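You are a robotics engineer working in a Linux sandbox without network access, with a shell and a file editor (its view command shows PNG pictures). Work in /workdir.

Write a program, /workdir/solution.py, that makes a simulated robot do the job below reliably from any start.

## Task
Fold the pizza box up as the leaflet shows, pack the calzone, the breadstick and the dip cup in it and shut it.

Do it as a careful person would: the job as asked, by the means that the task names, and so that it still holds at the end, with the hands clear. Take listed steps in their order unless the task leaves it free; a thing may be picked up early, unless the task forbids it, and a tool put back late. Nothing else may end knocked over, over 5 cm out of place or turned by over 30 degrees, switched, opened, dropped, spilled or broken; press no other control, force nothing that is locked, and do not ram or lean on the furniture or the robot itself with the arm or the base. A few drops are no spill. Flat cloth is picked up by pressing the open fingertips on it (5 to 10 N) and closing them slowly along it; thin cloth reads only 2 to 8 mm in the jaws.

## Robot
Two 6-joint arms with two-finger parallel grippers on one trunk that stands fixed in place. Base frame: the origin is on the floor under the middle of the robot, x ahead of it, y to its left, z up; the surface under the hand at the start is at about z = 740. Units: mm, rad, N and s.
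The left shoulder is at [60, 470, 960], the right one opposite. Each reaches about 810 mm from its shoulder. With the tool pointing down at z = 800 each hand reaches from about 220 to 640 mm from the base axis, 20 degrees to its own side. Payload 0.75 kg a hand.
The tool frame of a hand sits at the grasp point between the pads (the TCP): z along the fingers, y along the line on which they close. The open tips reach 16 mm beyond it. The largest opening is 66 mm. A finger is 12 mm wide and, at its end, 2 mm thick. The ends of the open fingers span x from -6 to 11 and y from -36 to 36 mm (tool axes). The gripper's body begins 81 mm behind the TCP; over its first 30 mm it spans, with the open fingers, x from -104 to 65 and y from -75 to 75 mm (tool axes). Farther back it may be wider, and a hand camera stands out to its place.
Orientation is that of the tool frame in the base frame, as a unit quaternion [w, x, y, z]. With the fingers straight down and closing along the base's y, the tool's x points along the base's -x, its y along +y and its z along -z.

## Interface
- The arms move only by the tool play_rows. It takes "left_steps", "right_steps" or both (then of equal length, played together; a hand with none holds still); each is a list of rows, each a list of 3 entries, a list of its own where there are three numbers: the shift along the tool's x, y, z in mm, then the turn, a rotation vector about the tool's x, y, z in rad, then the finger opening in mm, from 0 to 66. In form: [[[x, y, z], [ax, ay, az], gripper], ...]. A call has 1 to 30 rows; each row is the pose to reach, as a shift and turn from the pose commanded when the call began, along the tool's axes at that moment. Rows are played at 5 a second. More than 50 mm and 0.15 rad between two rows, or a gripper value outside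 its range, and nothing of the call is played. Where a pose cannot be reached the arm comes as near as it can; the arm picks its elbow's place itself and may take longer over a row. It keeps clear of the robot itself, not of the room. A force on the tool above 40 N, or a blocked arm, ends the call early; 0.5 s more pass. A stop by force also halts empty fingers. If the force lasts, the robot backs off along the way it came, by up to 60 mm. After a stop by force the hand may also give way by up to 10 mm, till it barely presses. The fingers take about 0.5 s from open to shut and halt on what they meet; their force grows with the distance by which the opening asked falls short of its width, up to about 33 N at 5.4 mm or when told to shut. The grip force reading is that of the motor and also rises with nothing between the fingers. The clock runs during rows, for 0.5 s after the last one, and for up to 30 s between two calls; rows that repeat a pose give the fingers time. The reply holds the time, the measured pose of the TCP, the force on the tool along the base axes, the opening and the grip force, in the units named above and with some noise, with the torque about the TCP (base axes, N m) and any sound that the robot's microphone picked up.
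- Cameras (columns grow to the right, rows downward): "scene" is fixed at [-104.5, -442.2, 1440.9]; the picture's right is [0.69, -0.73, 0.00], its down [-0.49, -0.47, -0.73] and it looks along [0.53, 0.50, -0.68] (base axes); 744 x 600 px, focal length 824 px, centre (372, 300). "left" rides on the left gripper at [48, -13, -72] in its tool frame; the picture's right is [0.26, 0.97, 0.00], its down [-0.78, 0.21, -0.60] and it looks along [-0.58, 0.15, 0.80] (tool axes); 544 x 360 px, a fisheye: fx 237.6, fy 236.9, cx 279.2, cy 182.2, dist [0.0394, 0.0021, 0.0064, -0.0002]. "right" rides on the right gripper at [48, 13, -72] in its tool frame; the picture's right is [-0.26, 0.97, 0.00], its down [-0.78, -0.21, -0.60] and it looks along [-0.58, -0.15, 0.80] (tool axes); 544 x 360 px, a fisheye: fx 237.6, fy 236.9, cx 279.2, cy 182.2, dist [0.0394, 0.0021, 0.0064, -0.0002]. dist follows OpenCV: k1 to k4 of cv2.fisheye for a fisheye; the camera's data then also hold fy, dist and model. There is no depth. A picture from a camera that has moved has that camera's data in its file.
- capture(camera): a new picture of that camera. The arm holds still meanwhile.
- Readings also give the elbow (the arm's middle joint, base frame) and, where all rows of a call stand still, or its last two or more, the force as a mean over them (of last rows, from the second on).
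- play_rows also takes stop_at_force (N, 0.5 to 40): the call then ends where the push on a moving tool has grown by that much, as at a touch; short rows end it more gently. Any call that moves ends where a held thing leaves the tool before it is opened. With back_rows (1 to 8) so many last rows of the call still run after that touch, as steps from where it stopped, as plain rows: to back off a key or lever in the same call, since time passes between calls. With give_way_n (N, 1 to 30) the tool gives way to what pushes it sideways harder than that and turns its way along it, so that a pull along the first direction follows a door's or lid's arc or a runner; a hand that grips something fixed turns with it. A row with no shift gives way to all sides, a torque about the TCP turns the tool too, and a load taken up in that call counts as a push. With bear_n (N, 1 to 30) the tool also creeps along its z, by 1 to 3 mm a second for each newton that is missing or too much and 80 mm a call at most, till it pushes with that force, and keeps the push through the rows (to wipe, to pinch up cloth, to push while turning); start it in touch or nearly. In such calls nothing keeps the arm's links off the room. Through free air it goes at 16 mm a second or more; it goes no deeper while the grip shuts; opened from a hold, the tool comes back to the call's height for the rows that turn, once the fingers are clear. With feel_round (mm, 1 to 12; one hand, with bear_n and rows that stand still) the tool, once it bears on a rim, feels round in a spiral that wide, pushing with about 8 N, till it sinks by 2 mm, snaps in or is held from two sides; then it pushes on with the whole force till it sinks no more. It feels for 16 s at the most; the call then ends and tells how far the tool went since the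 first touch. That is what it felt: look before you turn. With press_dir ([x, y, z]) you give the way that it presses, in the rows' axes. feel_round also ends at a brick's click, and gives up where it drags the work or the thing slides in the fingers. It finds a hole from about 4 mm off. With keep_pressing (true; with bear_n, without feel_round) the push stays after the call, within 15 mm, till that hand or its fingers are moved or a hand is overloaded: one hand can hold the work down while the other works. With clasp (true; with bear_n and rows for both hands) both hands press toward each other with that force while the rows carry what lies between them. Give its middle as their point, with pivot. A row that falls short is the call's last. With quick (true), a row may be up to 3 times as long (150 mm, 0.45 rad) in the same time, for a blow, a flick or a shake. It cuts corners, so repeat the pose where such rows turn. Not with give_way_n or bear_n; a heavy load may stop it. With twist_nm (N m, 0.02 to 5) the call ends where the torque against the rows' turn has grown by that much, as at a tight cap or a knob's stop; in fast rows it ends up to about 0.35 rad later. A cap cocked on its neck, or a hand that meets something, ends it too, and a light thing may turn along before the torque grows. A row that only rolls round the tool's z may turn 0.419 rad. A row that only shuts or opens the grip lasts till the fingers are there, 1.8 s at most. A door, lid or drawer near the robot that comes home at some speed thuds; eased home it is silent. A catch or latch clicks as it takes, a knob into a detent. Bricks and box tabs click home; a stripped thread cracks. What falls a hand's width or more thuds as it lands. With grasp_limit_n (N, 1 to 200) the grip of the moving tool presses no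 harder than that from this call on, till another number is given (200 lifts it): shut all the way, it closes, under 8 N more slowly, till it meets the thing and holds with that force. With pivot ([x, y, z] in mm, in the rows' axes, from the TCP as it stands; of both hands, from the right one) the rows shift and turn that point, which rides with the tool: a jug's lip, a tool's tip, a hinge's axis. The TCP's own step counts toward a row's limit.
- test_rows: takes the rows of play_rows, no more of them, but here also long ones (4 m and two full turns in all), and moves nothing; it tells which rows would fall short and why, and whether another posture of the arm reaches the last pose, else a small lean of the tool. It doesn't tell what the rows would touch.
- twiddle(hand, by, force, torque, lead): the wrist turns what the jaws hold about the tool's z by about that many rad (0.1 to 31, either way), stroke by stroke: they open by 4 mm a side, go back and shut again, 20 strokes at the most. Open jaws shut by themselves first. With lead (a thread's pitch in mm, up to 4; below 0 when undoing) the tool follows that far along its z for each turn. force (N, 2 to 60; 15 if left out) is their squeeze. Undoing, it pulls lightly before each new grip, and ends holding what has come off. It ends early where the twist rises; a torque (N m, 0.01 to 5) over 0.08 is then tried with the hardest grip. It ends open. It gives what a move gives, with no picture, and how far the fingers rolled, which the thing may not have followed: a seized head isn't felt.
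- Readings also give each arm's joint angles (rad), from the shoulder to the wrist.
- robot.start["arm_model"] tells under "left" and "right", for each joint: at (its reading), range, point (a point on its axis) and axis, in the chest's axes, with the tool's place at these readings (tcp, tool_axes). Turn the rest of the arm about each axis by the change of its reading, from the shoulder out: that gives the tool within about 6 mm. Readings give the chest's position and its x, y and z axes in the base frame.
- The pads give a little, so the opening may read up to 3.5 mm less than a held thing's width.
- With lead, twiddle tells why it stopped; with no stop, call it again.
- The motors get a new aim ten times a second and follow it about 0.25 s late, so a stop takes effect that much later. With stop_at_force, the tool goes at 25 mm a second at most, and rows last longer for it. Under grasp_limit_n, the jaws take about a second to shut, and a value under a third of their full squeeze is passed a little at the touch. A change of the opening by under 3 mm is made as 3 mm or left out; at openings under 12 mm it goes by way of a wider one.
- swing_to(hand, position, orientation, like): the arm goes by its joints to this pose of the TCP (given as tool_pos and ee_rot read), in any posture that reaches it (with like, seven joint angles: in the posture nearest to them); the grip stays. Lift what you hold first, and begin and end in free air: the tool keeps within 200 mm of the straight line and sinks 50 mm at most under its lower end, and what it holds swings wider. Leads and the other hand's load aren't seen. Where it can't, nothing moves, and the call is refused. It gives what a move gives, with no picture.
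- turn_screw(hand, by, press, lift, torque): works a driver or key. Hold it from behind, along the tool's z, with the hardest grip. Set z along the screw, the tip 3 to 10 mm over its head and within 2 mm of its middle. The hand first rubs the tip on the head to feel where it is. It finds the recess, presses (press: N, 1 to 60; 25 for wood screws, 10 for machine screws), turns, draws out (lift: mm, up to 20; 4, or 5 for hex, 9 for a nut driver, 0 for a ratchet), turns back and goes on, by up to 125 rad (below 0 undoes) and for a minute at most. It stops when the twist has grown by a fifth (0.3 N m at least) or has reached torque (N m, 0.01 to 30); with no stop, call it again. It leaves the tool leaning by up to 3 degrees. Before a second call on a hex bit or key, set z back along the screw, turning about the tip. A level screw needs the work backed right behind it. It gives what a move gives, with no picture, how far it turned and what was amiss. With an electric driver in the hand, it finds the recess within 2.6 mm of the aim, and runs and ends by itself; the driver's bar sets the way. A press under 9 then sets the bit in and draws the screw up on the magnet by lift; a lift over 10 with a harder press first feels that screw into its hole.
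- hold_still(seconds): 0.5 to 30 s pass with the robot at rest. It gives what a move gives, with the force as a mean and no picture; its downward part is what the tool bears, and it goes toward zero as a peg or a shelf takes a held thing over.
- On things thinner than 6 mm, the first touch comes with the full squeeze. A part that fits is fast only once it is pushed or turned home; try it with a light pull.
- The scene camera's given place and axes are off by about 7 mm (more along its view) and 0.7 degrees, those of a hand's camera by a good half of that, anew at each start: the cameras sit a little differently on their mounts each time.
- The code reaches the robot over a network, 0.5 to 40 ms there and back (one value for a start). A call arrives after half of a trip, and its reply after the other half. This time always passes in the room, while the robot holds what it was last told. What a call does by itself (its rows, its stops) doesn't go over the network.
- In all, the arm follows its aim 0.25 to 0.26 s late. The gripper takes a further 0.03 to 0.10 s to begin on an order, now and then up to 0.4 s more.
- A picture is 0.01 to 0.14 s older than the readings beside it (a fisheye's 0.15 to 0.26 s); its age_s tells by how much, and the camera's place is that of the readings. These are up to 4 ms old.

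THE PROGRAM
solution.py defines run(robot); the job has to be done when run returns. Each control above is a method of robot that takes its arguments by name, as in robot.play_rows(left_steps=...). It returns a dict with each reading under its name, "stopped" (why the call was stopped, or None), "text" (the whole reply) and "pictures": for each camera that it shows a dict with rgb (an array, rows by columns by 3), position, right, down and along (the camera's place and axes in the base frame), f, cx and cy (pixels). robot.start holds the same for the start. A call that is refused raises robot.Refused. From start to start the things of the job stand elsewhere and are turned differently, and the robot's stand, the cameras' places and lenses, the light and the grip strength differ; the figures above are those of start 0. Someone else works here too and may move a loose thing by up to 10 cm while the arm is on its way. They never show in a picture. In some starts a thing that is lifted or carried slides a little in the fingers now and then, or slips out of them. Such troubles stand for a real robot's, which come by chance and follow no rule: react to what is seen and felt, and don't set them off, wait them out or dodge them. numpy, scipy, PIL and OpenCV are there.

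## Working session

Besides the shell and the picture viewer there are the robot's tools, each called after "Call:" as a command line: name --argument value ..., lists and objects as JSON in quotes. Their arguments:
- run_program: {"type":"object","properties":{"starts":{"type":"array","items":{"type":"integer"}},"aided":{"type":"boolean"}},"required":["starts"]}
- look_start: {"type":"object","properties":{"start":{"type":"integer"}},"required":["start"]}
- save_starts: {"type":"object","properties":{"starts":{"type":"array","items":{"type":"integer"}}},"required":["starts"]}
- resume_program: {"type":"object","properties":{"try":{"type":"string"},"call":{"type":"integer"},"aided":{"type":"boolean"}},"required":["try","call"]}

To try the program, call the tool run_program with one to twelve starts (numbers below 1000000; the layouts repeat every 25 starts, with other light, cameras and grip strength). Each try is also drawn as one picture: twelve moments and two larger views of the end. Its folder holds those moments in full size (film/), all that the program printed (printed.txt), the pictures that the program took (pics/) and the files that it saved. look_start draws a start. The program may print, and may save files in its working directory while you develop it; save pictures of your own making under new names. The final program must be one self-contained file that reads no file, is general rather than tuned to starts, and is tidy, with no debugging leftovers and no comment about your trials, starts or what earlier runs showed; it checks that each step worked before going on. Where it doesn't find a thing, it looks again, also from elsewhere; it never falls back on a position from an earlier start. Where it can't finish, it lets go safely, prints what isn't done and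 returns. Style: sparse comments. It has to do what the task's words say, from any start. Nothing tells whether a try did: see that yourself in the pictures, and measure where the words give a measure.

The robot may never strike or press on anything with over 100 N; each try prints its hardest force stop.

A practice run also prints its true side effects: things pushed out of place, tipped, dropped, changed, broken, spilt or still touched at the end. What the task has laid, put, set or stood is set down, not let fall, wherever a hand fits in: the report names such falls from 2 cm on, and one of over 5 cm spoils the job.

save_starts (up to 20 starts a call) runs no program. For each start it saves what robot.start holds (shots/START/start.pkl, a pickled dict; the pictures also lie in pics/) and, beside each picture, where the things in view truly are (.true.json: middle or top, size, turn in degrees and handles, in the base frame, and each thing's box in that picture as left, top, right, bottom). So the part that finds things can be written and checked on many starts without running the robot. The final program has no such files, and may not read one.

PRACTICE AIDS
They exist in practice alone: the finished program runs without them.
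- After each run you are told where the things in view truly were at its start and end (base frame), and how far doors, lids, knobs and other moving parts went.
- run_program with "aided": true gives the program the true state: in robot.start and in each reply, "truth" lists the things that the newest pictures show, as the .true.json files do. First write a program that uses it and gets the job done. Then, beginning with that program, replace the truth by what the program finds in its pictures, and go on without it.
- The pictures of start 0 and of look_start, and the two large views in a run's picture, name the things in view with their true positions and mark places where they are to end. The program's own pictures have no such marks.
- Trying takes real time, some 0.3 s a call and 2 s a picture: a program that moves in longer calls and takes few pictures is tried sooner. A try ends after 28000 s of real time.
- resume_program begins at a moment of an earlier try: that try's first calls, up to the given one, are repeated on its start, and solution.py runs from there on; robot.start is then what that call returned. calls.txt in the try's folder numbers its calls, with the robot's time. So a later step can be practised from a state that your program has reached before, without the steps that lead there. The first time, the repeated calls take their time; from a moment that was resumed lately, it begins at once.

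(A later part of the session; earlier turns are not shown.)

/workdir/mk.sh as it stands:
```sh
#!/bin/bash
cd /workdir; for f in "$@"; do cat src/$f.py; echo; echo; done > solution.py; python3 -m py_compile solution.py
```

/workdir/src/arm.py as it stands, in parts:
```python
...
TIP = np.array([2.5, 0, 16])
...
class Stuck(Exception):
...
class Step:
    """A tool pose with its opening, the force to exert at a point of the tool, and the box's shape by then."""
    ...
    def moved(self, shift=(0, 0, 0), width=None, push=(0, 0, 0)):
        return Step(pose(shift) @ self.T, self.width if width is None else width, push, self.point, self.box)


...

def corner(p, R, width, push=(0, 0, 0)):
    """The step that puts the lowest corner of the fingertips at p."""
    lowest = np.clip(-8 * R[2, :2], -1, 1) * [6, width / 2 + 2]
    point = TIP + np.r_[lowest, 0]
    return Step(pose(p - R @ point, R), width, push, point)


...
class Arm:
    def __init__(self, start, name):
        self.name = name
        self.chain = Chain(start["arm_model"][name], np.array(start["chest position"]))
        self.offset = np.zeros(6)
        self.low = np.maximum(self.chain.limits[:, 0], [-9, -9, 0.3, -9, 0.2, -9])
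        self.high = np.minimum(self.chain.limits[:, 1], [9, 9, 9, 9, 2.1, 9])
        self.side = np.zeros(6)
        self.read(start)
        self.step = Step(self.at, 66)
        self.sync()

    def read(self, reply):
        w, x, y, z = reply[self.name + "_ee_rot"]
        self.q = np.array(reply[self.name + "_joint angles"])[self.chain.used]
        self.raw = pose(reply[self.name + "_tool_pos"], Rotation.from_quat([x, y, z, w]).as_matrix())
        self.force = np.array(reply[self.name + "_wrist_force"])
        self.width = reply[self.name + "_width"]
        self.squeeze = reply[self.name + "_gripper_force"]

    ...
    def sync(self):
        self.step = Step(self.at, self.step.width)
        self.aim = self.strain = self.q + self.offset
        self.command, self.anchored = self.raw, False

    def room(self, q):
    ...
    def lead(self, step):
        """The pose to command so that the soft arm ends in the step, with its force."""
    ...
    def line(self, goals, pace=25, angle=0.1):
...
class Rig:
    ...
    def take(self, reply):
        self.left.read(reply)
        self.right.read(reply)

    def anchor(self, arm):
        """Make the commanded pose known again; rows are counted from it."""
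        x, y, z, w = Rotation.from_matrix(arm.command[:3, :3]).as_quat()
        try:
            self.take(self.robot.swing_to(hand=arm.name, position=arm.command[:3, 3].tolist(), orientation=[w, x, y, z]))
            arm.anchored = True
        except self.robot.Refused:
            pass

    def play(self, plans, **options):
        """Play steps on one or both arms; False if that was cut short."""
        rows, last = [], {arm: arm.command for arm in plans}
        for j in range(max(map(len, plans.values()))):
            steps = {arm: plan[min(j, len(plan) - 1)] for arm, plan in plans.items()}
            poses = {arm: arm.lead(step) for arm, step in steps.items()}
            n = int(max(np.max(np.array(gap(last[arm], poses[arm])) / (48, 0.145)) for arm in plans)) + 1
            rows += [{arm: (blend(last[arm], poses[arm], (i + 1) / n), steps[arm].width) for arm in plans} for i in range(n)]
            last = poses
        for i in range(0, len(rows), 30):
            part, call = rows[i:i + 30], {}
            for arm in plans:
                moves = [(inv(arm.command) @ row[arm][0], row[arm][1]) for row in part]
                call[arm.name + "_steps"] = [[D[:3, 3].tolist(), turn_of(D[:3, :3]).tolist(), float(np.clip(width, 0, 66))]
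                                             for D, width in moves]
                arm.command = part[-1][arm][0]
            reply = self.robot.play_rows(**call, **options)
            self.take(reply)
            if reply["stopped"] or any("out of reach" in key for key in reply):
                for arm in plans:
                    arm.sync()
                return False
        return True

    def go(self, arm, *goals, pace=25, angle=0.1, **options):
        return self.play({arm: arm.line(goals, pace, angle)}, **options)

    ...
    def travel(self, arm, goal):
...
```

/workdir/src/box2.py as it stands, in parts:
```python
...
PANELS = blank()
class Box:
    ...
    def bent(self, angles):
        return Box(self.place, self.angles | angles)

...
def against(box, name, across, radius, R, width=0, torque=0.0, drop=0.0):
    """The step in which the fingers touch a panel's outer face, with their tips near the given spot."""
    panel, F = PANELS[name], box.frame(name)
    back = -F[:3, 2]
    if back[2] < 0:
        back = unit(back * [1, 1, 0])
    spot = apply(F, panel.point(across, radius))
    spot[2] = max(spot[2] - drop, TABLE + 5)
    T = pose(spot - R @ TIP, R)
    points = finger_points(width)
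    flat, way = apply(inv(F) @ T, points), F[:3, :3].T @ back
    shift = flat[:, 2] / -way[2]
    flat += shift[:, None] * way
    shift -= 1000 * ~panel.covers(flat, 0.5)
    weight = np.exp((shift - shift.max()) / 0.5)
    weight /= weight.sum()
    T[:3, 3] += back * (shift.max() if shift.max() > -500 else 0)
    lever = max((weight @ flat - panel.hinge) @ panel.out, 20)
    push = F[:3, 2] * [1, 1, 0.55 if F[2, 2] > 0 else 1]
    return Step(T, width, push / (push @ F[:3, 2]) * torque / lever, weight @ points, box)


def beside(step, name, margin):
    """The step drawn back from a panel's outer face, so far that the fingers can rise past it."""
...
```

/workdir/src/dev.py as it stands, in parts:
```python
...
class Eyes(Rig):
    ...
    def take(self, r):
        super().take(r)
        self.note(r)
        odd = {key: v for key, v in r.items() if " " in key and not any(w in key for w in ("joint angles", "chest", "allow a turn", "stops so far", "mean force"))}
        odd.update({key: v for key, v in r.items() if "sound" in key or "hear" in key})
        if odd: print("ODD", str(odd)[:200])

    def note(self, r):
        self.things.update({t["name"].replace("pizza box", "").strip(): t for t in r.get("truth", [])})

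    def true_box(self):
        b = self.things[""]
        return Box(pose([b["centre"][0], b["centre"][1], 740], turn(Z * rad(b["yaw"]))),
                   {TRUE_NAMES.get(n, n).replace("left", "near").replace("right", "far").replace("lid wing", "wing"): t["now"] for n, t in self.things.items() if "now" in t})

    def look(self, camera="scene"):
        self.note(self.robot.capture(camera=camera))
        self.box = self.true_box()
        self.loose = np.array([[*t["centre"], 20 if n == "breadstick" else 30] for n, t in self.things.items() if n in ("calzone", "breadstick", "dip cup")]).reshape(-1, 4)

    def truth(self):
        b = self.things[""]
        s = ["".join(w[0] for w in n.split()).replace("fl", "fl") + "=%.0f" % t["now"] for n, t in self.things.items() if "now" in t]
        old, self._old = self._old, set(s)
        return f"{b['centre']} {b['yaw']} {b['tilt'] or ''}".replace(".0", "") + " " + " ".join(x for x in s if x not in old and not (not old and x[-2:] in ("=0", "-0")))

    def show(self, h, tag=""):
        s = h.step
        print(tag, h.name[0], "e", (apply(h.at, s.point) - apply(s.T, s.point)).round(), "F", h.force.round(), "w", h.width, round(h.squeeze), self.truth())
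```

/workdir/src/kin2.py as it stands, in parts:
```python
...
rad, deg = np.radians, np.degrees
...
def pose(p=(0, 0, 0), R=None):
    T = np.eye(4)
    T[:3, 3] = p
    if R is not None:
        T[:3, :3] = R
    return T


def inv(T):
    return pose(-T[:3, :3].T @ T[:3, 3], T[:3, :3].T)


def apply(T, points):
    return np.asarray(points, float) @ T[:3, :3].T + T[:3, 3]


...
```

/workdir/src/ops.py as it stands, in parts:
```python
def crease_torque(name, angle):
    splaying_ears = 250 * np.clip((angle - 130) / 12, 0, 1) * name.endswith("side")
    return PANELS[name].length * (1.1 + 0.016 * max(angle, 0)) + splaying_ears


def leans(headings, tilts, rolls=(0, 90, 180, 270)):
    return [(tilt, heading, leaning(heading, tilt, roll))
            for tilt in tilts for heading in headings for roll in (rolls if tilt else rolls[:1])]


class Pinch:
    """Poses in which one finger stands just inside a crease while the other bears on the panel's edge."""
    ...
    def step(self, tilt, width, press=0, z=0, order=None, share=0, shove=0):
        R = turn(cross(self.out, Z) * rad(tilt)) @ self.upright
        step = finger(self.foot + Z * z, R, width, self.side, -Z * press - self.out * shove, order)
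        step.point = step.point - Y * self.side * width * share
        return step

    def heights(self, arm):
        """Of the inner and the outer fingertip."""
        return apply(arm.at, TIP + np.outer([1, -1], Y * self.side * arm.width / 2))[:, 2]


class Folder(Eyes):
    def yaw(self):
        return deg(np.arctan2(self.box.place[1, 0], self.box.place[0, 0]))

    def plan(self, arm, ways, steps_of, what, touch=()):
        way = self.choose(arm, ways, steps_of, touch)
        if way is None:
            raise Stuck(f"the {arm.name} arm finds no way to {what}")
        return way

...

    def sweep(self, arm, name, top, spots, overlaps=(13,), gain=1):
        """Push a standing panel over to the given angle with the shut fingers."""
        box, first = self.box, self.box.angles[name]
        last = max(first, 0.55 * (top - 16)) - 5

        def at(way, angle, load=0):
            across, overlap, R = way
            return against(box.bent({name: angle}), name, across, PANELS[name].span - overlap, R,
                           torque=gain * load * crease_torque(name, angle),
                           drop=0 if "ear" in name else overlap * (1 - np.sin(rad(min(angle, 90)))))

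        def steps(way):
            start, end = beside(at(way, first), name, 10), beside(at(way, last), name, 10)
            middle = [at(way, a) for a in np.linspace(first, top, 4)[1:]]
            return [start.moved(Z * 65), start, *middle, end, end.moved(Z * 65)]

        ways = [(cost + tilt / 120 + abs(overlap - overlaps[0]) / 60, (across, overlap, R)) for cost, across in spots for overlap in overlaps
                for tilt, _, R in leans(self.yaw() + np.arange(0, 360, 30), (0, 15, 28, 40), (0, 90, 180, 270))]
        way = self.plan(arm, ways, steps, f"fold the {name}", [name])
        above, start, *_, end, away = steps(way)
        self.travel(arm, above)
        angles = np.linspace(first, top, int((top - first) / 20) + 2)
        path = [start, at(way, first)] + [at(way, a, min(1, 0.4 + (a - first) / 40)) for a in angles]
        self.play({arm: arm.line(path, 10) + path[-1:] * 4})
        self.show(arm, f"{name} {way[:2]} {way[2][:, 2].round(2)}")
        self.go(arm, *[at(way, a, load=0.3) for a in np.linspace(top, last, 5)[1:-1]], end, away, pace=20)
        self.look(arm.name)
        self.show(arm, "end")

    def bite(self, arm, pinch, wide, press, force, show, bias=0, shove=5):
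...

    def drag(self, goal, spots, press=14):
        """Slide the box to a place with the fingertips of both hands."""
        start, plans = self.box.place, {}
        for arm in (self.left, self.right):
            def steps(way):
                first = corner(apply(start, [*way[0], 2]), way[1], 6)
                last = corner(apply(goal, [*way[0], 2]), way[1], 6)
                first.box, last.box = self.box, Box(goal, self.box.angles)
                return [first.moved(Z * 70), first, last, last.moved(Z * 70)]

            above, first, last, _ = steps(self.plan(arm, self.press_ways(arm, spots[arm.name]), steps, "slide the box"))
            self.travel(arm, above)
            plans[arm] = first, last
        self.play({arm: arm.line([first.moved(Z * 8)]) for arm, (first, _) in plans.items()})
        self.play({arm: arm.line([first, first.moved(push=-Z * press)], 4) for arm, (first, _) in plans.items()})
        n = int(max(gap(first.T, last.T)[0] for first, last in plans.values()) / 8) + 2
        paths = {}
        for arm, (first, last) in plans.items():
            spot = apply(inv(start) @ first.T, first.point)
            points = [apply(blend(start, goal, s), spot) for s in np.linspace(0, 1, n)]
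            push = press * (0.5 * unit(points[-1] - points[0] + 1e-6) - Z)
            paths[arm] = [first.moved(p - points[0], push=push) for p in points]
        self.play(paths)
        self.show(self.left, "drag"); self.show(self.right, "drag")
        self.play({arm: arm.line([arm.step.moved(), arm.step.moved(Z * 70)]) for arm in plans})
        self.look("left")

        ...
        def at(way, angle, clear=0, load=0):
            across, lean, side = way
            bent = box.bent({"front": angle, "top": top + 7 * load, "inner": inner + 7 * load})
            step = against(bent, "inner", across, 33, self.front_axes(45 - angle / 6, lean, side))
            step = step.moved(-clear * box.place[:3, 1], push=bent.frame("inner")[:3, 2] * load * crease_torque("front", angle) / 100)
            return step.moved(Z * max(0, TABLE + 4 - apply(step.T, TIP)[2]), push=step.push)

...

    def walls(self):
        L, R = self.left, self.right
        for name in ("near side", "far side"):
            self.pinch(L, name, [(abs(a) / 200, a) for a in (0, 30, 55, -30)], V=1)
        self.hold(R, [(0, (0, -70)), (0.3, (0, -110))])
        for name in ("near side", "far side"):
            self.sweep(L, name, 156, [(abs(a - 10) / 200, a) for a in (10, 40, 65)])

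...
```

Call:
resume_program --try "runs/030_start0" --call 19 --aided true

```text
start 0: the program crashed; ended at 117 s after 42 calls; force stops 1, the hardest at 40 N; side effects: wp box is still touched; picture: runs/044_start0/film.png
truly, at the start (base frame, mm): pizza box middle [416.0, 110.0, 741.0], turned 11.0 degrees; calzone middle [398.0, -261.0, 761.0], turned -55.0 degrees; pizza box inside top [416.0, 111.0, 743.0], turned 11.0 degrees; breadstick middle [474.0, -222.0, 760.0], turned -68.0 degrees; dip cup middle [545.0, -185.0, 762.0], turned -52.0 degrees; pizza box left side middle [306.0, 88.0, 741.0], turned to 0.0 degrees (shut 90.0, open 0.0); pizza box left front ear middle [329.0, -27.0, 741.0], turned to -0.0 degrees (shut 90.0, open 0.0); pizza box front wall middle [439.0, -5.0, 741.0], turned to -0.0 degrees (shut 90.0, open 0.0); pizza box wall top middle [445.0, -34.0, 741.0], turned to -0.0 degrees (shut 90.0, open 0.0); serving board middle [474.0, -222.0, 745.0], turned -62.0 degrees; pizza box left back ear middle [284.0, 202.0, 741.0], turned to 0.0 degrees (shut 90.0, open 0.0); pizza box inner wall middle [450.0, -62.0, 741.0], turned to 0.0 degrees (shut 90.0, open 0.0); pizza box back wall middle [394.0, 225.0, 741.0], turned to -0.0 degrees (shut 90.0, open 0.0); pizza box right side middle [526.0, 132.0, 741.0], turned to 0.0 degrees (shut 90.0, open 0.0); pizza box right front ear middle [549.0, 16.0, 741.0], turned to -0.0 degrees (shut 90.0, open 0.0); pizza box right back ear middle [503.0, 246.0, 741.0], turned to 0.0 degrees (shut 90.0, open 0.0)
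truly, at the end (base frame, mm): pizza box middle [379.0, 184.0, 742.0], turned 1.0 degrees; calzone middle [398.0, -261.0, 761.0], turned -55.0 degrees; pizza box inside top [379.0, 186.0, 743.0], turned 1.0 degrees; breadstick middle [474.0, -222.0, 760.0], turned -68.0 degrees; dip cup middle [545.0, -185.0, 762.0], turned -52.0 degrees; pizza box front wall middle [382.0, 67.0, 742.0], turned to 0.0 degrees (shut 90.0, open 0.0); pizza box wall top middle [382.0, 38.0, 742.0], turned to 0.2 degrees (shut 90.0, open 0.0); pizza box left side middle [285.0, 182.0, 766.0], turned to 72.1 degrees (shut 90.0, open 0.0); pizza box inner wall middle [383.0, 10.0, 742.0], turned to -0.0 degrees (shut 90.0, open 0.0); pizza box left front ear middle [280.0, 65.0, 764.0], turned to -15.3 degrees (shut 90.0, open 0.0); pizza box right front ear middle [494.0, 69.0, 742.0], turned to 0.1 degrees (shut 90.0, open 0.0); pizza box right side middle [491.0, 187.0, 742.0], turned to 0.1 degrees (shut 90.0, open 0.0); pizza box left back ear middle [275.0, 298.0, 764.0], turned to -14.3 degrees (shut 90.0, open 0.0); pizza box back wall middle [376.0, 301.0, 742.0], turned to 0.0 degrees (shut 90.0, open 0.0); pizza box right back ear middle [488.0, 304.0, 742.0], turned to 0.1 degrees (shut 90.0, open 0.0); pizza box left lid wing middle [271.0, 414.0, 742.0], turned to 0.1 degrees (shut 90.0, open 0.0)
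truly, parts that move: pizza box left side turns from 90 (shut) to 0 (open) degrees: 0 at the start, 0 to 150.9 on the way, 72.1 at the end; pizza box left front ear turns from 90 (shut) to 0 (open) degrees: -0 at the start, -44.2 to -0 on the way, -15.3 at the end; pizza box front wall turns from 90 (shut) to 0 (open) degrees: -0 at the start, -0 to 0.1 on the way, 0 at the end; pizza box wall top turns from 90 (shut) to 0 (open) degrees: -0 at the start, -0 to 0.2 on the way, 0.2 at the end; pizza box left back ear turns from 90 (shut) to 0 (open) degrees: 0 at the start, -44.2 to 0 on the way, -14.3 at the end; pizza box inner wall turns from 90 (shut) to 0 (open) degrees: 0 at the start, 0 to 0 on the way, -0 at the end; pizza box back wall turns from 90 (shut) to 0 (open) degrees: -0 at the start, -0 to 0.1 on the way, 0 at the end; pizza box right side turns from 90 (shut) to 0 (open) degrees: 0 at the start, 0 to 0.2 on the way, 0.1 at the end
2 741.8 [741.7 739.3] l e [-2.  0. -0.] F [-4.  3. 21.] w 64.3 0 [381, 185, 741] 1  bw=0 lfe=0 wt=0 iw=0 rfe=0
sq l e [-3.  0. -0.] F [-8.  2. 25.] w 60.5 7 [381, 185, 741] 1  ls=-0
tilt l e [ 6.  5. -9.] F [-6.  2.  8.] w 26.7 0 [380, 188, 741] 1  ls=12
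back l e [ 1.  3. -0.] F [ 3. -3. 11.] w 64.0 0 [384, 185, 741] 1  
probe l e [-3.  3. -0.] F [-8.  7. 24.] w 58.3 13 [383, 185, 741] 0  ls=13
tilt l e [-2.  2. -1.] F [-14.   7.  23.] w 47.8 7 [387, 185, 741] 1  ls=66
back l e [-3.  2.  0.] F [ 1. -3. 12.] w 63.2 0 [387, 185, 741] 1  ls=32 iw=-0 rfe=-0
near side (0, 0, 1) l e [-0.  0. -0.] F [-1. -1. -6.] w 63.7 0 [388, 185, 742] 1  
press -2.2 741.5 [741.3 738.7] l e [ 0.  1. -0.] F [ 8. -6. 12.] w 63.7 0 [388, 185, 741] 1  
sq l e [-1.  1. -0.] F [ 5.  1. 16.] w 54.0 9 [388, 185, 741] 1  rfe=0
tilt l e [-13.   0. -14.] F [ 2. -1. 10.] w 7.8 0 [386, 184, 741] 1  ls=31
back l e [-0. -0. -0.] F [-5.  4. 14.] w 64.3 0 [385, 185, 741] 1  
probe l e [-1.  0.  0.] F [ 3. -1. 14.] w 40.5 5 [385, 185, 741] 1  rs=-0
tilt l e [ -9.   1. -12.] F [ 6. -3.  9.] w 0.5 0 [381, 186, 741] 1  rs=0
back l e [-1.  2. -0.] F [-6.  5. 15.] w 64.0 0 [381, 186, 741] 1  
far side (0, 0, -1) l e [-1.  1. -1.] F [ 1. -1. -6.] w 64.0 0 [381, 186, 742] 1  bw=-0 rs=-0
hold r e [-0. -0. -1.] F [ 2.  2. 22.] w 5.4 0 [381, 186, 741] 1  
ODD {'stopped in row 26 (left hand)': 'the force on the tool passed its limit at 40 N (the readings are from after the stop); the commanded pose is now the measured one'}
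near side (10, 13) [ 0.  0. -1.] l e [0. 0. 0.] F [0. 1. 5.] w 0.0 0 [381, 186, 741] 1  l=-0 bw=0 lbe=-44 rs=0 ls=151 lfe=-44
end l e [ 1. -2.  5.] F [ 1. -1. -5.] w 0.0 0 [379, 184, 742] 1  lbe=-14 ls=72 lfe=-15
Traceback (most recent call last):
  File "solution.py", line 806, in run
    g.walls()
    ~~~~~~~^^
  File "solution.py", line 791, in walls
    self.sweep(L, name, 156, [(abs(a - 10) / 200, a) for a in (10, 40, 65)])
    ~~~~~~~~~~^^^^^^^^^^^^^^^^^^^^^^^^^^^^^^^^^^^^^^^^^^^^^^^^^^^^^^^^^^^^^^
  File "solution.py", line 638, in sweep
    way = self.plan(arm, ways, steps, f"fold the {name}", [name])
  File "solution.py", line 593, in plan
    raise Stuck(f"the {arm.name} arm finds no way to {what}")
<run_path>.Stuck: the left arm finds no way to fold the far side
```

```bash
cd /workdir; cat > src/e15.py <<'EOF'
def run(robot):
    g = Folder(robot); L, R = g.left, g.right
    g.look(); g.truth()
    arm = L
    for name, side in (("far side", -1), ("near side", 1)):
            span = PANELS[name].span + 8
            wide = span + 5
            p = Pinch(g.box, name, 0, 0, side); at = p.step
            g.travel(arm, at(0, wide, z=25))
            g.bite(arm, p, wide, 18, 14, g.show)
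            g.show(arm)
            for a in (4, 12, 20, 28, 36, 44, 52):
                g.go(arm, at(a, arm.width - 0.5, 18, order=0, shove=5), angle=0.05, grasp_limit_n=14); g.show(arm, a)
            g.play({arm: [at(52, arm.width + 4, 12)]})
            g.go(arm, at(40, wide, 12), at(0, wide, 12), at(0, wide), at(0, wide, z=60), angle=0.12)
            g.box = g.true_box()
EOF
./mk.sh kin2 arm box2 dev ops e15
```

```text
(no output)
```

Call:
resume_program --try "runs/030_start0" --call 19 --aided true

```text
start 0: the program ran to its end; ended at 88 s after 34 calls; force stops 0; side effects: none; picture: runs/045_start0/film.png
truly, at the start (base frame, mm): pizza box middle [416.0, 110.0, 741.0], turned 11.0 degrees; calzone middle [398.0, -261.0, 761.0], turned -55.0 degrees; pizza box inside top [416.0, 111.0, 743.0], turned 11.0 degrees; breadstick middle [474.0, -222.0, 760.0], turned -68.0 degrees; dip cup middle [545.0, -185.0, 762.0], turned -52.0 degrees; pizza box left side middle [306.0, 88.0, 741.0], turned to 0.0 degrees (shut 90.0, open 0.0); pizza box left front ear middle [329.0, -27.0, 741.0], turned to -0.0 degrees (shut 90.0, open 0.0); pizza box front wall middle [439.0, -5.0, 741.0], turned to -0.0 degrees (shut 90.0, open 0.0); pizza box wall top middle [445.0, -34.0, 741.0], turned to -0.0 degrees (shut 90.0, open 0.0); serving board middle [474.0, -222.0, 745.0], turned -62.0 degrees; pizza box left back ear middle [284.0, 202.0, 741.0], turned to 0.0 degrees (shut 90.0, open 0.0); pizza box inner wall middle [450.0, -62.0, 741.0], turned to 0.0 degrees (shut 90.0, open 0.0); pizza box back wall middle [394.0, 225.0, 741.0], turned to -0.0 degrees (shut 90.0, open 0.0); pizza box right side middle [526.0, 132.0, 741.0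], turned to 0.0 degrees (shut 90.0, open 0.0); pizza box right front ear middle [549.0, 16.0, 741.0], turned to -0.0 degrees (shut 90.0, open 0.0); pizza box right back ear middle [503.0, 246.0, 741.0], turned to 0.0 degrees (shut 90.0, open 0.0)
truly, at the end (base frame, mm): pizza box middle [387.0, 184.0, 742.0], turned 1.0 degrees; calzone middle [398.0, -261.0, 761.0], turned -55.0 degrees; pizza box inside top [387.0, 186.0, 743.0], turned 1.0 degrees; breadstick middle [474.0, -222.0, 760.0], turned -68.0 degrees; dip cup middle [545.0, -185.0, 762.0], turned -52.0 degrees; pizza box left side middle [276.0, 182.0, 748.0], turned to 14.4 degrees (shut 90.0, open 0.0); pizza box left front ear middle [279.0, 64.0, 748.0], turned to 0.0 degrees (shut 90.0, open 0.0); pizza box left back ear middle [273.0, 298.0, 748.0], turned to 0.0 degrees (shut 90.0, open 0.0); pizza box front wall middle [390.0, 67.0, 742.0], turned to 0.1 degrees (shut 90.0, open 0.0); pizza box back wall middle [385.0, 301.0, 742.0], turned to 0.1 degrees (shut 90.0, open 0.0); pizza box wall top middle [391.0, 38.0, 742.0], turned to 0.2 degrees (shut 90.0, open 0.0); pizza box inner wall middle [391.0, 10.0, 742.0], turned to -0.0 degrees (shut 90.0, open 0.0); pizza box right side middle [499.0, 187.0, 744.0], turned to 5.4 degrees (shut 90.0, open 0.0); pizza box left lid wing middle [280.0, 414.0, 742.0], turned to 0.1 degrees (shut 90.0, open 0.0); pizza box right front ear middle [502.0, 69.0, 744.0], turned to 0.0 degrees (shut 90.0, open 0.0); pizza box right back ear middle [496.0, 303.0, 744.0], turned to 0.0 degrees (shut 90.0, open 0.0)
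truly, parts that move: pizza box left side turns from 90 (shut) to 0 (open) degrees: 0 at the start, 0 to 35.4 on the way, 14.4 at the end; pizza box left front ear turns from 90 (shut) to 0 (open) degrees: -0 at the start, -0 to -0 on the way, 0 at the end; pizza box front wall turns from 90 (shut) to 0 (open) degrees: -0 at the start, -0 to 0.1 on the way, 0.1 at the end; pizza box wall top turns from 90 (shut) to 0 (open) degrees: -0 at the start, -0 to 0.2 on the way, 0.2 at the end; pizza box left back ear turns from 90 (shut) to 0 (open) degrees: 0 at the start, 0 to 0 on the way, 0 at the end; pizza box inner wall turns from 90 (shut) to 0 (open) degrees: 0 at the start, 0 to 0 on the way, -0 at the end; pizza box back wall turns from 90 (shut) to 0 (open) degrees: -0 at the start, -0 to 0.1 on the way, 0.1 at the end; pizza box right side turns from 90 (shut) to 0 (open) degrees: 0 at the start, 0 to 15.5 on the way, 5.4 at the end
press -2.3 741.5 [741.4 738.7] l e [ 0.  1. -0.] F [ 8. -5. 13.] w 64.3 0 [381, 185, 741] 1  bw=0 rfe=0 wt=0 iw=0 lfe=0
sq l e [-2.  1. -0.] F [ 5.  1. 16.] w 54.8 9 [381, 185, 741] 1  
 l e [ 0.  1. -0.] F [ 5.  0. 15.] w 54.5 13 [381, 185, 741] 1  rs=-0
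4 l e [0. 1. 0.] F [11. -5. 15.] w 54.3 13 [381, 185, 741] 1  rs=7
12 l e [0. 1. 0.] F [10. -4. 16.] w 54.0 13 [380, 185, 741] 1  rs=16
20 l e [-12.   0.  -5.] F [-1.  2. 14.] w 16.2 0 [383, 184, 741] 2  rs=5 iw=-0
28 l e [-2.  0. -3.] F [10. -6. 10.] w 0.0 0 [383, 184, 741] 2  
36 l e [3. 1. 1.] F [10. -3. 17.] w 0.0 0 [381, 184, 741] 2  
44 l e [2. 1. 0.] F [ 9. -2. 18.] w 0.0 0 [381, 184, 741] 2  
52 l e [2. 2. 2.] F [ 3.  4. 36.] w 0.0 0 [381, 184, 741] 2  
press -2.1 741.7 [741.7 739.4] l e [-1.  0.  0.] F [-4.  4. 18.] w 63.7 0 [380, 185, 741] 2  
sq l e [-2.  1. -0.] F [-10.   5.  22.] w 60.8 10 [380, 185, 741] 2  
 l e [-1.  1.  0.] F [-3. -3. 19.] w 60.5 13 [380, 184, 741] 2  
4 l e [-2.  0.  0.] F [-9.  6. 22.] w 60.5 12 [380, 184, 741] 2  ls=7
12 l e [-1.  0.  0.] F [-10.   6.  23.] w 59.7 12 [380, 184, 741] 2  ls=17
20 l e [-1.  0.  0.] F [-12.   5.  25.] w 58.9 12 [380, 184, 741] 2  ls=26
28 l e [-1.  0.  0.] F [-12.   7.  24.] w 56.7 10 [380, 184, 741] 2  ls=35
36 l e [-1.  1. -3.] F [-8.  1. 16.] w 41.6 0 [380, 184, 741] 1  ls=14
44 l e [ 1.  3. -8.] F [-7.  3.  6.] w 13.5 0 [380, 186, 742] 1  
52 l e [ 5.  5. -4.] F [-12.   8.  20.] w 0.0 19 [385, 186, 742] 1
```

```bash
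cd /workdir
python3 - <<'EOF'
s=open('src/box2.py').read()
s=s.replace("""    T = pose(spot - R @ TIP, R)
    points""","""    T = pose(spot - R @ tip_corner(R, F[:3, 2], width), R)
    points""")
open('src/box2.py','w').write(s)
s=open('src/arm.py').read()
s=s.replace('''def corner(p, R, width, push=(0, 0, 0)):
    """The step that puts the lowest corner of the fingertips at p."""
    lowest = np.clip(-8 * R[2, :2], -1, 1) * [6, width / 2 + 2]
    point = TIP + np.r_[lowest, 0]
''','''def tip_corner(R, direction, width):
    """The point of the fingertips that is foremost in a direction."""
    return TIP + np.clip(8 * direction @ R, -1, 1) * [6, width / 2 + 2, 0]


def corner(p, R, width, push=(0, 0, 0)):
    """The step that puts the lowest corner of the fingertips at p."""
    point = tip_corner(R, -Z, width)
''')
open('src/arm.py','w').write(s)
s=open('src/ops.py').read()
a=s.index("    def sweep("); b=s.index("    def drag(")
s=s[:a]+'''    def sweep(self, arm, name, top, spots, overlaps=(13,)):
        """Push a standing panel over to the given angle with the shut fingers."""
        box, first, panel = self.box, self.box.angles[name], PANELS[name]
        last = max(first, 0.55 * (top - 16)) - 5
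        upright = name.endswith("ear")

        def at(way, angle, load=0):
            across, overlap, R = way
            drop = 0 if upright else overlap * (1 - np.sin(rad(min(angle, 90))))
            radius = panel.span - (overlap if upright else np.interp(angle, [100, 140], [overlap, 7]))
            return against(box.bent({name: angle}), name, across, radius, R, 0, load * crease_torque(name, angle), drop)

        def steps(way):
            start, end = beside(at(way, first), name, 10), beside(at(way, last), name, 10)
            middle = [at(way, a) for a in np.linspace(first, top, 4)[1:]]
            return [start.moved(Z * 65), start, *middle, end, end.moved(Z * 65)]

        ways = [(cost + tilt / 120 + abs(overlap - overlaps[0]) / 60, (across, overlap, R)) for cost, across in spots for overlap in overlaps
                for tilt, _, R in leans(self.yaw() + np.arange(0, 360, 30), (0, 15, 28, 40), (0, 90, 180, 270))]
        way = self.plan(arm, ways, steps, f"fold the {name}", [name])
        above, start, *_, end, away = steps(way)
        self.travel(arm, above)
        stiff = name.endswith("side") and top > 140
        angles = np.linspace(first, 142 if stiff else top, int((top - first) / 20) + 2)
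        path = [start, at(way, first)] + [at(way, a, min(1, 0.4 + (a - first) / 40)) for a in angles]
        self.play({arm: arm.line(path, 10) + path[-1:] * 2})
        self.show(arm, f"{name} {way[:2]} {way[2][:, 2].round(2)}")
        load = 1
        for _ in range(8 * stiff):
            reach = apply(inv(box.place) @ arm.at, arm.step.point) - panel.hinge
            angle = deg(np.arctan2(reach[2], reach @ panel.out)) + 2
            self.show(arm, f"{angle:.0f} {load:.1f}")
            if angle > top:
                break
            load += np.clip((30 - np.linalg.norm(arm.force)) / 40, -0.3, 0.3)
            self.play({arm: [at(way, angle + 2, load)] * 5})
        self.go(arm, *[at(way, a, load=0.3) for a in np.linspace(top, last, 5)[1:-1]], end, away, pace=20)
        self.look(arm.name)
        self.show(arm, "end")

    def level(self, arm, pinch, wide):
        """Set both fingertips down and return the tilt at which both bear."""
        at = pinch.step
        self.go(arm, at(2, wide, z=15), at(2, wide, z=5))
        self.go(arm, at(2, wide), at(2, wide, 12), pace=10)
        pinch.foot[2] = pinch.heights(arm)[0]
        self.go(arm, at(-7, wide, 12, z=3, share=1), angle=0.04)
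        low = deg((pinch.heights(arm)[1] - pinch.foot[2]) / wide) + 0.2
        self.go(arm, at(low, wide, 14, share=0.4), angle=0.03)
        return low

    def pinch(self, arm, name, spots, tilts=(24, 52, 52), press=18, force=14, V=0):
        """Fold a panel up with one hand, in stages: grip its edge, tilt the hand, let go."""
        show = self.show if V else lambda *a: None
        span = PANELS[name].span
        wide = span + Pinch.DEPTH + 5

        def steps(way):
            at = Pinch(self.box, name, *way).step
            return [at(0, wide, z=70), at(0, wide), at(max(tilts) / 2, wide), at(max(tilts), wide - 17)]

        ways = [(cost + abs(lean) / 25, (across, lean, side)) for cost, across in spots for lean in (0, -7, 7, -14, 14) for side in (1, -1)]
        way = self.plan(arm, ways, steps, f"lift the {name}", [name])
        pinch = Pinch(self.box, name, *way)
        at = pinch.step
        self.travel(arm, at(0, wide, z=70))
        low = self.level(arm, pinch, wide)
        rest = self.box.angles[name]
        for tilt in tilts:
            guess = Pinch.DEPTH + span * np.cos(rad(rest)) - 1
            flat = low if rest < 20 else 0
            self.play({arm: [at(flat, guess, press, order=0, share=0.3, shove=5)] * 6}, grasp_limit_n=7); show(arm, 'sq')
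            width = arm.width
            path = [at(flat, width, press, order=0, share=0.15, shove=5), at(6, width - 1, press, order=0, shove=5), at(tilt, width - tilt / 8, press, order=0, shove=5)]
            self.play({arm: path[:1] + arm.line(path, angle=0.12)}, grasp_limit_n=force); show(arm, 'tilt')
            self.play({arm: [at(tilt, arm.width + 4, 12)]})
            self.go(arm, at(tilt - 10, wide, 12), at(flat, wide, 12, share=0.2), angle=0.12)
            rest = 0.55 * (rest + tilt - 5)
        self.go(arm, at(0, wide), at(0, wide, z=75))
        self.look(arm.name); self.show(arm, f'{name} {way}')

'''+s[b:]
s=s.replace("self.sweep(L, name, 156,","self.sweep(L, name, 159,")
open('src/ops.py','w').write(s)
EOF
./mk.sh kin2 arm box2 dev ops e22
```

```text
(no output)
```

Call:
resume_program --try "runs/030_start0" --call 19 --aided true

```text
start 0: the program crashed; ended at 137 s after 51 calls; force stops 0; side effects: wp box is still touched; picture: runs/046_start0/film.png
truly, at the start (base frame, mm): pizza box middle [416.0, 110.0, 741.0], turned 11.0 degrees; calzone middle [398.0, -261.0, 761.0], turned -55.0 degrees; pizza box inside top [416.0, 111.0, 743.0], turned 11.0 degrees; breadstick middle [474.0, -222.0, 760.0], turned -68.0 degrees; dip cup middle [545.0, -185.0, 762.0], turned -52.0 degrees; pizza box left side middle [306.0, 88.0, 741.0], turned to 0.0 degrees (shut 90.0, open 0.0); pizza box left front ear middle [329.0, -27.0, 741.0], turned to -0.0 degrees (shut 90.0, open 0.0); pizza box front wall middle [439.0, -5.0, 741.0], turned to -0.0 degrees (shut 90.0, open 0.0); pizza box wall top middle [445.0, -34.0, 741.0], turned to -0.0 degrees (shut 90.0, open 0.0); serving board middle [474.0, -222.0, 745.0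], turned -62.0 degrees; pizza box left back ear middle [284.0, 202.0, 741.0], turned to 0.0 degrees (shut 90.0, open 0.0); pizza box inner wall middle [450.0, -62.0, 741.0], turned to 0.0 degrees (shut 90.0, open 0.0); pizza box back wall middle [394.0, 225.0, 741.0], turned to -0.0 degrees (shut 90.0, open 0.0); pizza box right side middle [526.0, 132.0, 741.0], turned to 0.0 degrees (shut 90.0, open 0.0); pizza box right front ear middle [549.0, 16.0, 741.0], turned to -0.0 degrees (shut 90.0, open 0.0); pizza box right back ear middle [503.0, 246.0, 741.0], turned to 0.0 degrees (shut 90.0, open 0.0)
truly, at the end (base frame, mm): pizza box middle [348.0, 189.0, 741.0], turned -2.0 degrees; calzone middle [398.0, -261.0, 761.0], turned -55.0 degrees; pizza box inside top [348.0, 190.0, 743.0], turned -2.0 degrees; breadstick middle [474.0, -222.0, 760.0], turned -68.0 degrees; dip cup middle [545.0, -185.0, 762.0], turned -52.0 degrees; pizza box front wall middle [344.0, 71.0, 741.0], turned to 0.0 degrees (shut 90.0, open 0.0); pizza box wall top middle [343.0, 43.0, 742.0], turned to 0.1 degrees (shut 90.0, open 0.0); pizza box inner wall middle [342.0, 14.0, 742.0], turned to -0.0 degrees (shut 90.0, open 0.0); pizza box left front ear middle [246.0, 75.0, 764.0], turned to 0.0 degrees (shut 90.0, open 0.0); pizza box left side middle [250.0, 192.0, 764.0], turned to 63.0 degrees (shut 90.0, open 0.0); pizza box right front ear middle [456.0, 67.0, 742.0], turned to 0.1 degrees (shut 90.0, open 0.0); pizza box right side middle [460.0, 185.0, 741.0], turned to 0.0 degrees (shut 90.0, open 0.0); pizza box left back ear middle [254.0, 309.0, 764.0], turned to 0.0 degrees (shut 90.0, open 0.0); pizza box back wall middle [353.0, 306.0, 741.0], turned to 0.0 degrees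 (shut 90.0, open 0.0); pizza box right back ear middle [464.0, 301.0, 742.0], turned to 0.1 degrees (shut 90.0, open 0.0); pizza box left lid wing middle [255.0, 425.0, 742.0], turned to 0.1 degrees (shut 90.0, open 0.0)
truly, parts that move: pizza box left side turns from 90 (shut) to 0 (open) degrees: 0 at the start, 0 to 121.7 on the way, 63 at the end; pizza box left front ear turns from 90 (shut) to 0 (open) degrees: -0 at the start, -0 to -0 on the way, 0 at the end; pizza box front wall turns from 90 (shut) to 0 (open) degrees: -0 at the start, -0 to 0.1 on the way, 0 at the end; pizza box wall top turns from 90 (shut) to 0 (open) degrees: -0 at the start, -0 to 0.2 on the way, 0.1 at the end; pizza box left back ear turns from 90 (shut) to 0 (open) degrees: 0 at the start, 0 to 0 on the way, 0 at the end; pizza box inner wall turns from 90 (shut) to 0 (open) degrees: 0 at the start, 0 to 0 on the way, -0 at the end; pizza box back wall turns from 90 (shut) to 0 (open) degrees: -0 at the start, -0 to 0.1 on the way, 0 at the end; pizza box right side turns from 90 (shut) to 0 (open) degrees: 0 at the start, 0 to 0.4 on the way, 0 at the end
sq l e [-2. -1. -0.] F [-9.  4. 21.] w 61.8 9 [380, 185, 741] 1  bw=0 lfe=0 wt=0 iw=0 rfe=0
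tilt l e [-2. -1. -0.] F [-11.   3.  22.] w 57.0 12 [381, 185, 741] 1  ls=32
sq l e [-3. -0. -0.] F [-11.   5.  22.] w 57.5 9 [381, 185, 741] 1  ls=11
tilt l e [-4. -0. -0.] F [-14.   6.  24.] w 46.7 12 [387, 186, 741] 1  ls=66 iw=-0
sq l e [ 1. -0. -0.] F [-6.  1. 21.] w 39.7 4 [388, 186, 741] 1  ls=35
tilt l e [ 7. -1. -1.] F [-7.  6.  5.] w 11.1 5 [385, 184, 742] 0  bw=-0 ls=122
near side (0, 0, 1) l e [-3. -9. 10.] F [ 0.  0. -6.] w 64.3 0 [383, 182, 742] 0  ls=63
sq l e [-11. -10.  -0.] F [ 6. -1.  4.] w 43.7 1 [372, 183, 742] -1  rs=-0
tilt l e [-21.  -9.  -9.] F [ 5. -5. -1.] w 0.0 23 [359, 185, 741] -2  bw=0
sq l e [-20. -15.  -3.] F [ 5. -2.  6.] w 43.2 1 [347, 187, 742] -2  bw=-0 ls=62
tilt l e [-21. -10. -10.] F [ 2. -1.  3.] w 0.0 24 [348, 188, 742] -2  rs=0
sq l e [-17.  -9.  -3.] F [ 8. -5.  6.] w 40.5 1 [345, 189, 742] -2  rs=-0
tilt l e [-21. -10. -10.] F [ 2. -2.  4.] w 0.0 6 [349, 187, 742] -2  fw=-0
far side (0, 0, -1) l e [ -4. -12.  14.] F [ 1.  0. -5.] w 64.5 0 [348, 189, 742] -2  fw=0
hold r e [-2.  1. -1.] F [-2. -1. 22.] w 5.4 0 [348, 189, 741] -2  bw=0 rs=0
near side (10, 13) [-0.2 -0.1 -1. ] l e [15. -0.  6.] F [-6.  5.  2.] w 0.0 26 [348, 189, 741] -2  l=-0 ls=63
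147 1.0 l e [15. -0.  6.] F [-6.  5.  2.] w 0.0 26 [348, 189, 741] -2  
154 1.3 l e [15.  2.  3.] F [-5.  3.  3.] w 0.0 26 [348, 189, 741] -2  
162 1.6 l e [14.  5. -1.] F [-4.  3.  3.] w 0.0 26 [348, 189, 741] -2  
end l e [-4. -6. 10.] F [ 1. -1. -6.] w 0.0 26 [348, 189, 741] -2  
solution.py:12: RuntimeWarning: invalid value encountered in divide
  return v / np.linalg.norm(v)
Traceback (most recent call last):
  File "solution.py", line 820, in run
    g.walls()
    ~~~~~~~^^
  File "solution.py", line 805, in walls
    self.sweep(L, name, 159, [(abs(a - 10) / 200, a) for a in (10, 40, 65)])
    ~~~~~~~~~~^^^^^^^^^^^^^^^^^^^^^^^^^^^^^^^^^^^^^^^^^^^^^^^^^^^^^^^^^^^^^^
  File "solution.py", line 643, in sweep
    way = self.plan(arm, ways, steps, f"fold the {name}", [name])
  File "solution.py", line 597, in plan
    raise Stuck(f"the {arm.name} arm finds no way to {what}")
<run_path>.Stuck: the left arm finds no way to fold the far side
```

```bash
cd /workdir; python3 - <<'EOF'
s=open('src/dev.py').read()
s=s.replace("""        self.note(r)
        odd""","""        self.note(r)
        with open("replies.txt", "a") as f:
            f.write(" | ".join(l for l in r["text"].splitlines() if not l.startswith(("chest", "truth", "left_elbow", "right_elbow")))[:1500] + "\\n")
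        if r["stopped"]: print("STOP", str(r["stopped"])[:100])
        odd""")
s=s.replace('''"stops so far", "mean force"))}''','''"stops so far", "mean force", "stopped in"))}''')
open('src/dev.py','w').write(s)
EOF
cat > src/e23.py <<'EOF'
def run(robot):
    g = Folder(robot); L, R = g.left, g.right
    g.look(); g.truth()
    g.pinch(L, "near side", [(0, 0)], V=1)
EOF
./mk.sh kin2 arm box2 dev ops e23
```

```text
(no output)
```

Call:
resume_program --try "runs/030_start0" --call 19 --aided true

```text
start 0: the program ran to its end; ended at 72 s after 21 calls; force stops 1, the hardest at 40 N; side effects: none; picture: runs/047_start0/film.png
truly, at the start (base frame, mm): pizza box middle [416.0, 110.0, 741.0], turned 11.0 degrees; calzone middle [398.0, -261.0, 761.0], turned -55.0 degrees; pizza box inside top [416.0, 111.0, 743.0], turned 11.0 degrees; breadstick middle [474.0, -222.0, 760.0], turned -68.0 degrees; dip cup middle [545.0, -185.0, 762.0], turned -52.0 degrees; pizza box left side middle [306.0, 88.0, 741.0], turned to 0.0 degrees (shut 90.0, open 0.0); pizza box left front ear middle [329.0, -27.0, 741.0], turned to -0.0 degrees (shut 90.0, open 0.0); pizza box front wall middle [439.0, -5.0, 741.0], turned to -0.0 degrees (shut 90.0, open 0.0); pizza box wall top middle [445.0, -34.0, 741.0], turned to -0.0 degrees (shut 90.0, open 0.0); serving board middle [474.0, -222.0, 745.0], turned -62.0 degrees; pizza box left back ear middle [284.0, 202.0, 741.0], turned to 0.0 degrees (shut 90.0, open 0.0); pizza box inner wall middle [450.0, -62.0, 741.0], turned to 0.0 degrees (shut 90.0, open 0.0); pizza box back wall middle [394.0, 225.0, 741.0], turned to -0.0 degrees (shut 90.0, open 0.0); pizza box right side middle [526.0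, 132.0, 741.0], turned to 0.0 degrees (shut 90.0, open 0.0); pizza box right front ear middle [549.0, 16.0, 741.0], turned to -0.0 degrees (shut 90.0, open 0.0); pizza box right back ear middle [503.0, 246.0, 741.0], turned to 0.0 degrees (shut 90.0, open 0.0)
truly, at the end (base frame, mm): pizza box middle [395.0, 186.0, 742.0], turned 0.0 degrees; calzone middle [398.0, -261.0, 761.0], turned -55.0 degrees; pizza box inside top [395.0, 188.0, 743.0], turned 0.0 degrees; breadstick middle [474.0, -222.0, 760.0], turned -68.0 degrees; dip cup middle [545.0, -185.0, 762.0], turned -52.0 degrees; pizza box left side middle [289.0, 186.0, 758.0], turned to 38.6 degrees (shut 90.0, open 0.0); pizza box left front ear middle [289.0, 68.0, 757.0], turned to 0.0 degrees (shut 90.0, open 0.0); pizza box left back ear middle [288.0, 302.0, 757.0], turned to 0.0 degrees (shut 90.0, open 0.0); pizza box front wall middle [396.0, 69.0, 742.0], turned to 0.1 degrees (shut 90.0, open 0.0); pizza box back wall middle [395.0, 303.0, 742.0], turned to -0.0 degrees (shut 90.0, open 0.0); pizza box wall top middle [396.0, 40.0, 742.0], turned to 0.1 degrees (shut 90.0, open 0.0); pizza box inner wall middle [396.0, 12.0, 742.0], turned to -0.0 degrees (shut 90.0, open 0.0); pizza box right side middle [507.0, 187.0, 742.0], turned to 0.1 degrees (shut 90.0, open 0.0); pizza box left lid wing middle [292.0, 418.0, 742.0], turned to 0.2 degrees (shut 90.0, open 0.0); pizza box right front ear middle [508.0, 69.0, 742.0], turned to 0.0 degrees (shut 90.0, open 0.0); pizza box right back ear middle [507.0, 303.0, 742.0], turned to 0.0 degrees (shut 90.0, open 0.0)
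truly, parts that move: pizza box left side turns from 90 (shut) to 0 (open) degrees: 0 at the start, 0 to 81.4 on the way, 38.6 at the end; pizza box left front ear turns from 90 (shut) to 0 (open) degrees: -0 at the start, -0 to -0 on the way, 0 at the end; pizza box front wall turns from 90 (shut) to 0 (open) degrees: -0 at the start, -0 to 0.2 on the way, 0.1 at the end; pizza box wall top turns from 90 (shut) to 0 (open) degrees: -0 at the start, -0 to 0.2 on the way, 0.1 at the end; pizza box left back ear turns from 90 (shut) to 0 (open) degrees: 0 at the start, 0 to 0 on the way, 0 at the end; pizza box inner wall turns from 90 (shut) to 0 (open) degrees: 0 at the start, 0 to 0 on the way, -0 at the end; pizza box back wall turns from 90 (shut) to 0 (open) degrees: -0 at the start, -0 to 0.1 on the way, -0 at the end; pizza box right side turns from 90 (shut) to 0 (open) degrees: 0 at the start, 0 to 0.1 on the way, 0.1 at the end
sq l e [-3. -0. -0.] F [-9.  4. 22.] w 61.0 8 [380, 185, 741] 1  bw=0 lfe=0 wt=0 iw=0 rfe=0
tilt l e [-2. -1.  0.] F [-12.   5.  24.] w 58.6 13 [380, 185, 741] 1  ls=32
STOP stopped in row 1 (left hand): the force on the tool passed its limit at 40 N (the readings are from 
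sq l e [-1.  0. -0.] F [-9.  4. 13.] w 56.7 5 [384, 185, 741] 1  ls=10
tilt l e [5. 0. 0.] F [-11.   7.  18.] w 46.4 11 [396, 186, 741] 1  ls=63 iw=-0
sq l e [ 5.  2. -0.] F [-5.  1. 11.] w 42.9 8 [394, 186, 741] 0  ls=27
tilt l e [5. 1. 4.] F [-9.  6. 23.] w 38.9 12 [398, 185, 741] 0  ls=81
near side (0, 0, 1) l e [ 3. -1.  4.] F [ 1.  0. -6.] w 64.0 0 [395, 186, 742] 0  bw=-0 ls=39
```

```bash
cd /workdir; sed -n 9,12p runs/047_start0/replies.txt | cut -c1-900; sed -n 20,45p runs/046_start0/calls.txt | tr '\n' ';'
```

```text
t: 51.8 | left_tool_pos: [282.2, 178.2, 768.1] | left_ee_rot: [-0.138, 0.688, 0.699, -0.138] | left_wrist_force: [4.4, -3.9, 5.9] | left_torque: [0.27, -0.01, -0.07] | left_width: 61.8 | left_gripper_force: 0.1 | left_joint angles: [0.773, 0.592, 0.0, 1.817, 0.316, 1.04, -0.986] | right_tool_pos: [326.9, -438.8, 962.1] | right_ee_rot: [-0.002, 0.014, 1.0, 0.012] | right_wrist_force: [-0.4, 0.2, -1.0] | right_torque: [0.08, -0.13, -0.03] | right_width: 39.7 | right_gripper_force: 0.0 | right_joint angles: [0.098, -0.237, 0.0, 2.161, 0.026, 1.22, 0.117] | left joints allow a turn about the tool's z of: [1.92, -4.014] | stops so far: 1, the hardest at 40 N | stopped in row 1 (left hand): the force on the tool passed its limit at 40 N (the readings are from after the stop); the commanded pose is now the measured one
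t: 53.6 | left_tool_pos: [271.3, 174.3, 757.6] | left_ee_rot: [0.032, 0.7, 0.713, 0.016] | left_wrist_force: [2.4, -6.3, 3.7] | left_torque: [0.18, -0.07, 0.09] | left_width: 62.6 | left_gripper_force: 0.0 | left_joint angles: [0.974, 0.447, 0.0, 2.096, -0.087, 0.545, -0.506] | right_tool_pos: [326.9, -438.8, 962.2] | right_ee_rot: [-0.002, 0.014, 1.0, 0.011] | right_wrist_force: [0.0, 0.4, -0.4] | right_torque: [0.08, -0.13, 0.02] | right_width: 39.7 | right_gripper_force: 0.1 | right_joint angles: [0.099, -0.237, 0.0, 2.161, 0.026, 1.22, 0.117] | left joints allow a turn about the tool's z of: [2.443, -3.491] | stops so far: 1, the hardest at 40 N
t: 55.3 | left_tool_pos: [272.9, 175.3, 757.6] | left_ee_rot: [0.032, 0.703, 0.71, 0.02] | left_wrist_force: [-9.3, 3.6, 13.0] | left_mean force: [-8.33, 2.84, 12.77] | left_torque: [-0.09, -0.05, 0.17] | left_width: 56.7 | left_gripper_force: 5.0 | left_joint angles: [0.974, 0.449, 0.0, 2.096, -0.099, 0.546, -0.506] | right_tool_pos: [326.9, -438.8, 962.2] | right_ee_rot: [-0.002, 0.014, 1.0, 0.011] | right_wrist_force: [-1.3, -0.9, -0.9] | right_mean force: [-0.52, -0.24, -0.99] | right_torque: [0.06, -0.11, -0.04] | right_width: 39.7 | right_gripper_force: 0.0 | right_joint angles: [0.099, -0.237, 0.0, 2.161, 0.026, 1.22, 0.117] | left joints allow a turn about the tool's z of: [2.443, -3.491] | stops so far: 1, the hardest at 40 N
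t: 58.0 | left_tool_pos: [304.4, 180.3, 767.6] | left_ee_rot: [-0.29, 0.642, 0.649, -0.287] | left_wrist_force: [-10.9, 6.7, 17.7] | left_torque: [0.0, -0.19, -0.01] | left_width: 46.4 | left_gripper_force: 11.2 | left_joint angles: [0.635, 0.88, 0.0, 1.442, 0.459, 1.555, -1.11] | right_tool_pos: [326.9, -438.8, 962.3] | right_ee_rot: [-0.002, 0.014, 1.0, 0.011] | right_wrist_force: [0.5, -0.4, -0.1] | right_torque: [0.06, -0.09, -0.02] | right_width: 39.7 | right_gripper_force: 0.1 | right_joint angles: [0.099, -0.237, 0.0, 2.161, 0.024, 1.22, 0.117] | left joints allow a turn about the tool's z of: [1.92, -4.014] | stops so far: 1, the hardest at 40 N
20 35.1 s capture;21 35.9 s swing_to;22 41.6 s play_rows;23 43.0 s play_rows;24 44.3 s play_rows;25 45.7 s play_rows;26 46.8 s play_rows;27 48.6 s play_rows;28 51.2 s play_rows;29 52.5 s play_rows;30 54.0 s play_rows;31 55.8 s play_rows;32 58.8 s play_rows;33 60.1 s play_rows;34 62.4 s play_rows;35 64.2 s play_rows;36 67.3 s play_rows;37 68.6 s play_rows;38 70.9 s play_rows;39 72.9 s play_rows;40 72.9 s capture;41 77.3 s play_rows;42 78.6 s play_rows;43 80.0 s play_rows;44 81.3 s play_rows;45 82.8 s play_rows;
```

```bash
cd /workdir; python3 - <<'EOF'
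s=open('src/arm.py').read()
s=s.replace("""        self.q = np.array(reply[self.name + "_joint angles"])[self.chain.used]
""","""        self.joints = list(reply[self.name + "_joint angles"])
        self.q = np.array(self.joints)[self.chain.used]
""")
s=s.replace("""        self.command, self.anchored = self.raw, False
""","""        self.side = np.zeros(6)
        self.command, self.anchored = self.raw, False
""").replace("""        self.side = np.zeros(6)
        self.read(start)""","""        self.read(start)""")
a=s.index("    def anchor("); b=s.index("    def play(")
s=s[:a]+'''    def anchor(self, arm):
        """Make the commanded pose known again; rows are counted from it."""
        command = arm.lead(arm.step)
        x, y, z, w = Rotation.from_matrix(command[:3, :3]).as_quat()
        try:
            reply = self.robot.swing_to(hand=arm.name, position=command[:3, 3].tolist(), orientation=[w, x, y, z], like=arm.joints)
        except self.robot.Refused as e:
            print("REFUSED", str(e)[:150])
            return
        self.take(reply)
        if reply["stopped"]:
            arm.sync()
        else:
            arm.command, arm.anchored = command, True

'''+s[b:]
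s=s.replace("""                for arm in plans:
                    arm.sync()
                return False""","""                for arm in plans:
                    arm.sync()
                    self.anchor(arm)
                return False""")
s=s.replace("        self.step = Step(self.at, self.step.width)\n","        self.step = Step(self.at, self.width)\n")
open('src/arm.py','w').write(s)
s=open('src/dev.py').read()
s=s.replace('''print("STOP", str(r["stopped"])[:100])''','''print("STOP", str(r["stopped"])[11:80])''')
open('src/dev.py','w').write(s)
s=open('src/ops.py').read()
s=s.replace('''    def walls(self):
        L, R = self.left, self.right
        for name in ("near side", "far side"):
            self.pinch(L, name, [(abs(a) / 200, a) for a in (0, 30, 55, -30)], V=1)
''','''    def lift(self, arm, name, spots, least, V=0):
        for _ in range(4):
            angle = self.box.angles[name]
            if angle >= least:
                return
            self.pinch(arm, name, spots, (24, 52, 52)[int(angle > 6) + int(angle > 22):], V=V)
        raise Stuck(f"the {name} does not come up")

    def walls(self):
        L, R = self.left, self.right
        for name in ("near side", "far side"):
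            self.lift(L, name, [(abs(a) / 200, a) for a in (0, 30, 55, -30)], 30, V=1)
''')
open('src/ops.py','w').write(s)
EOF
./mk.sh kin2 arm box2 dev ops e22
```

```text
(no output)
```

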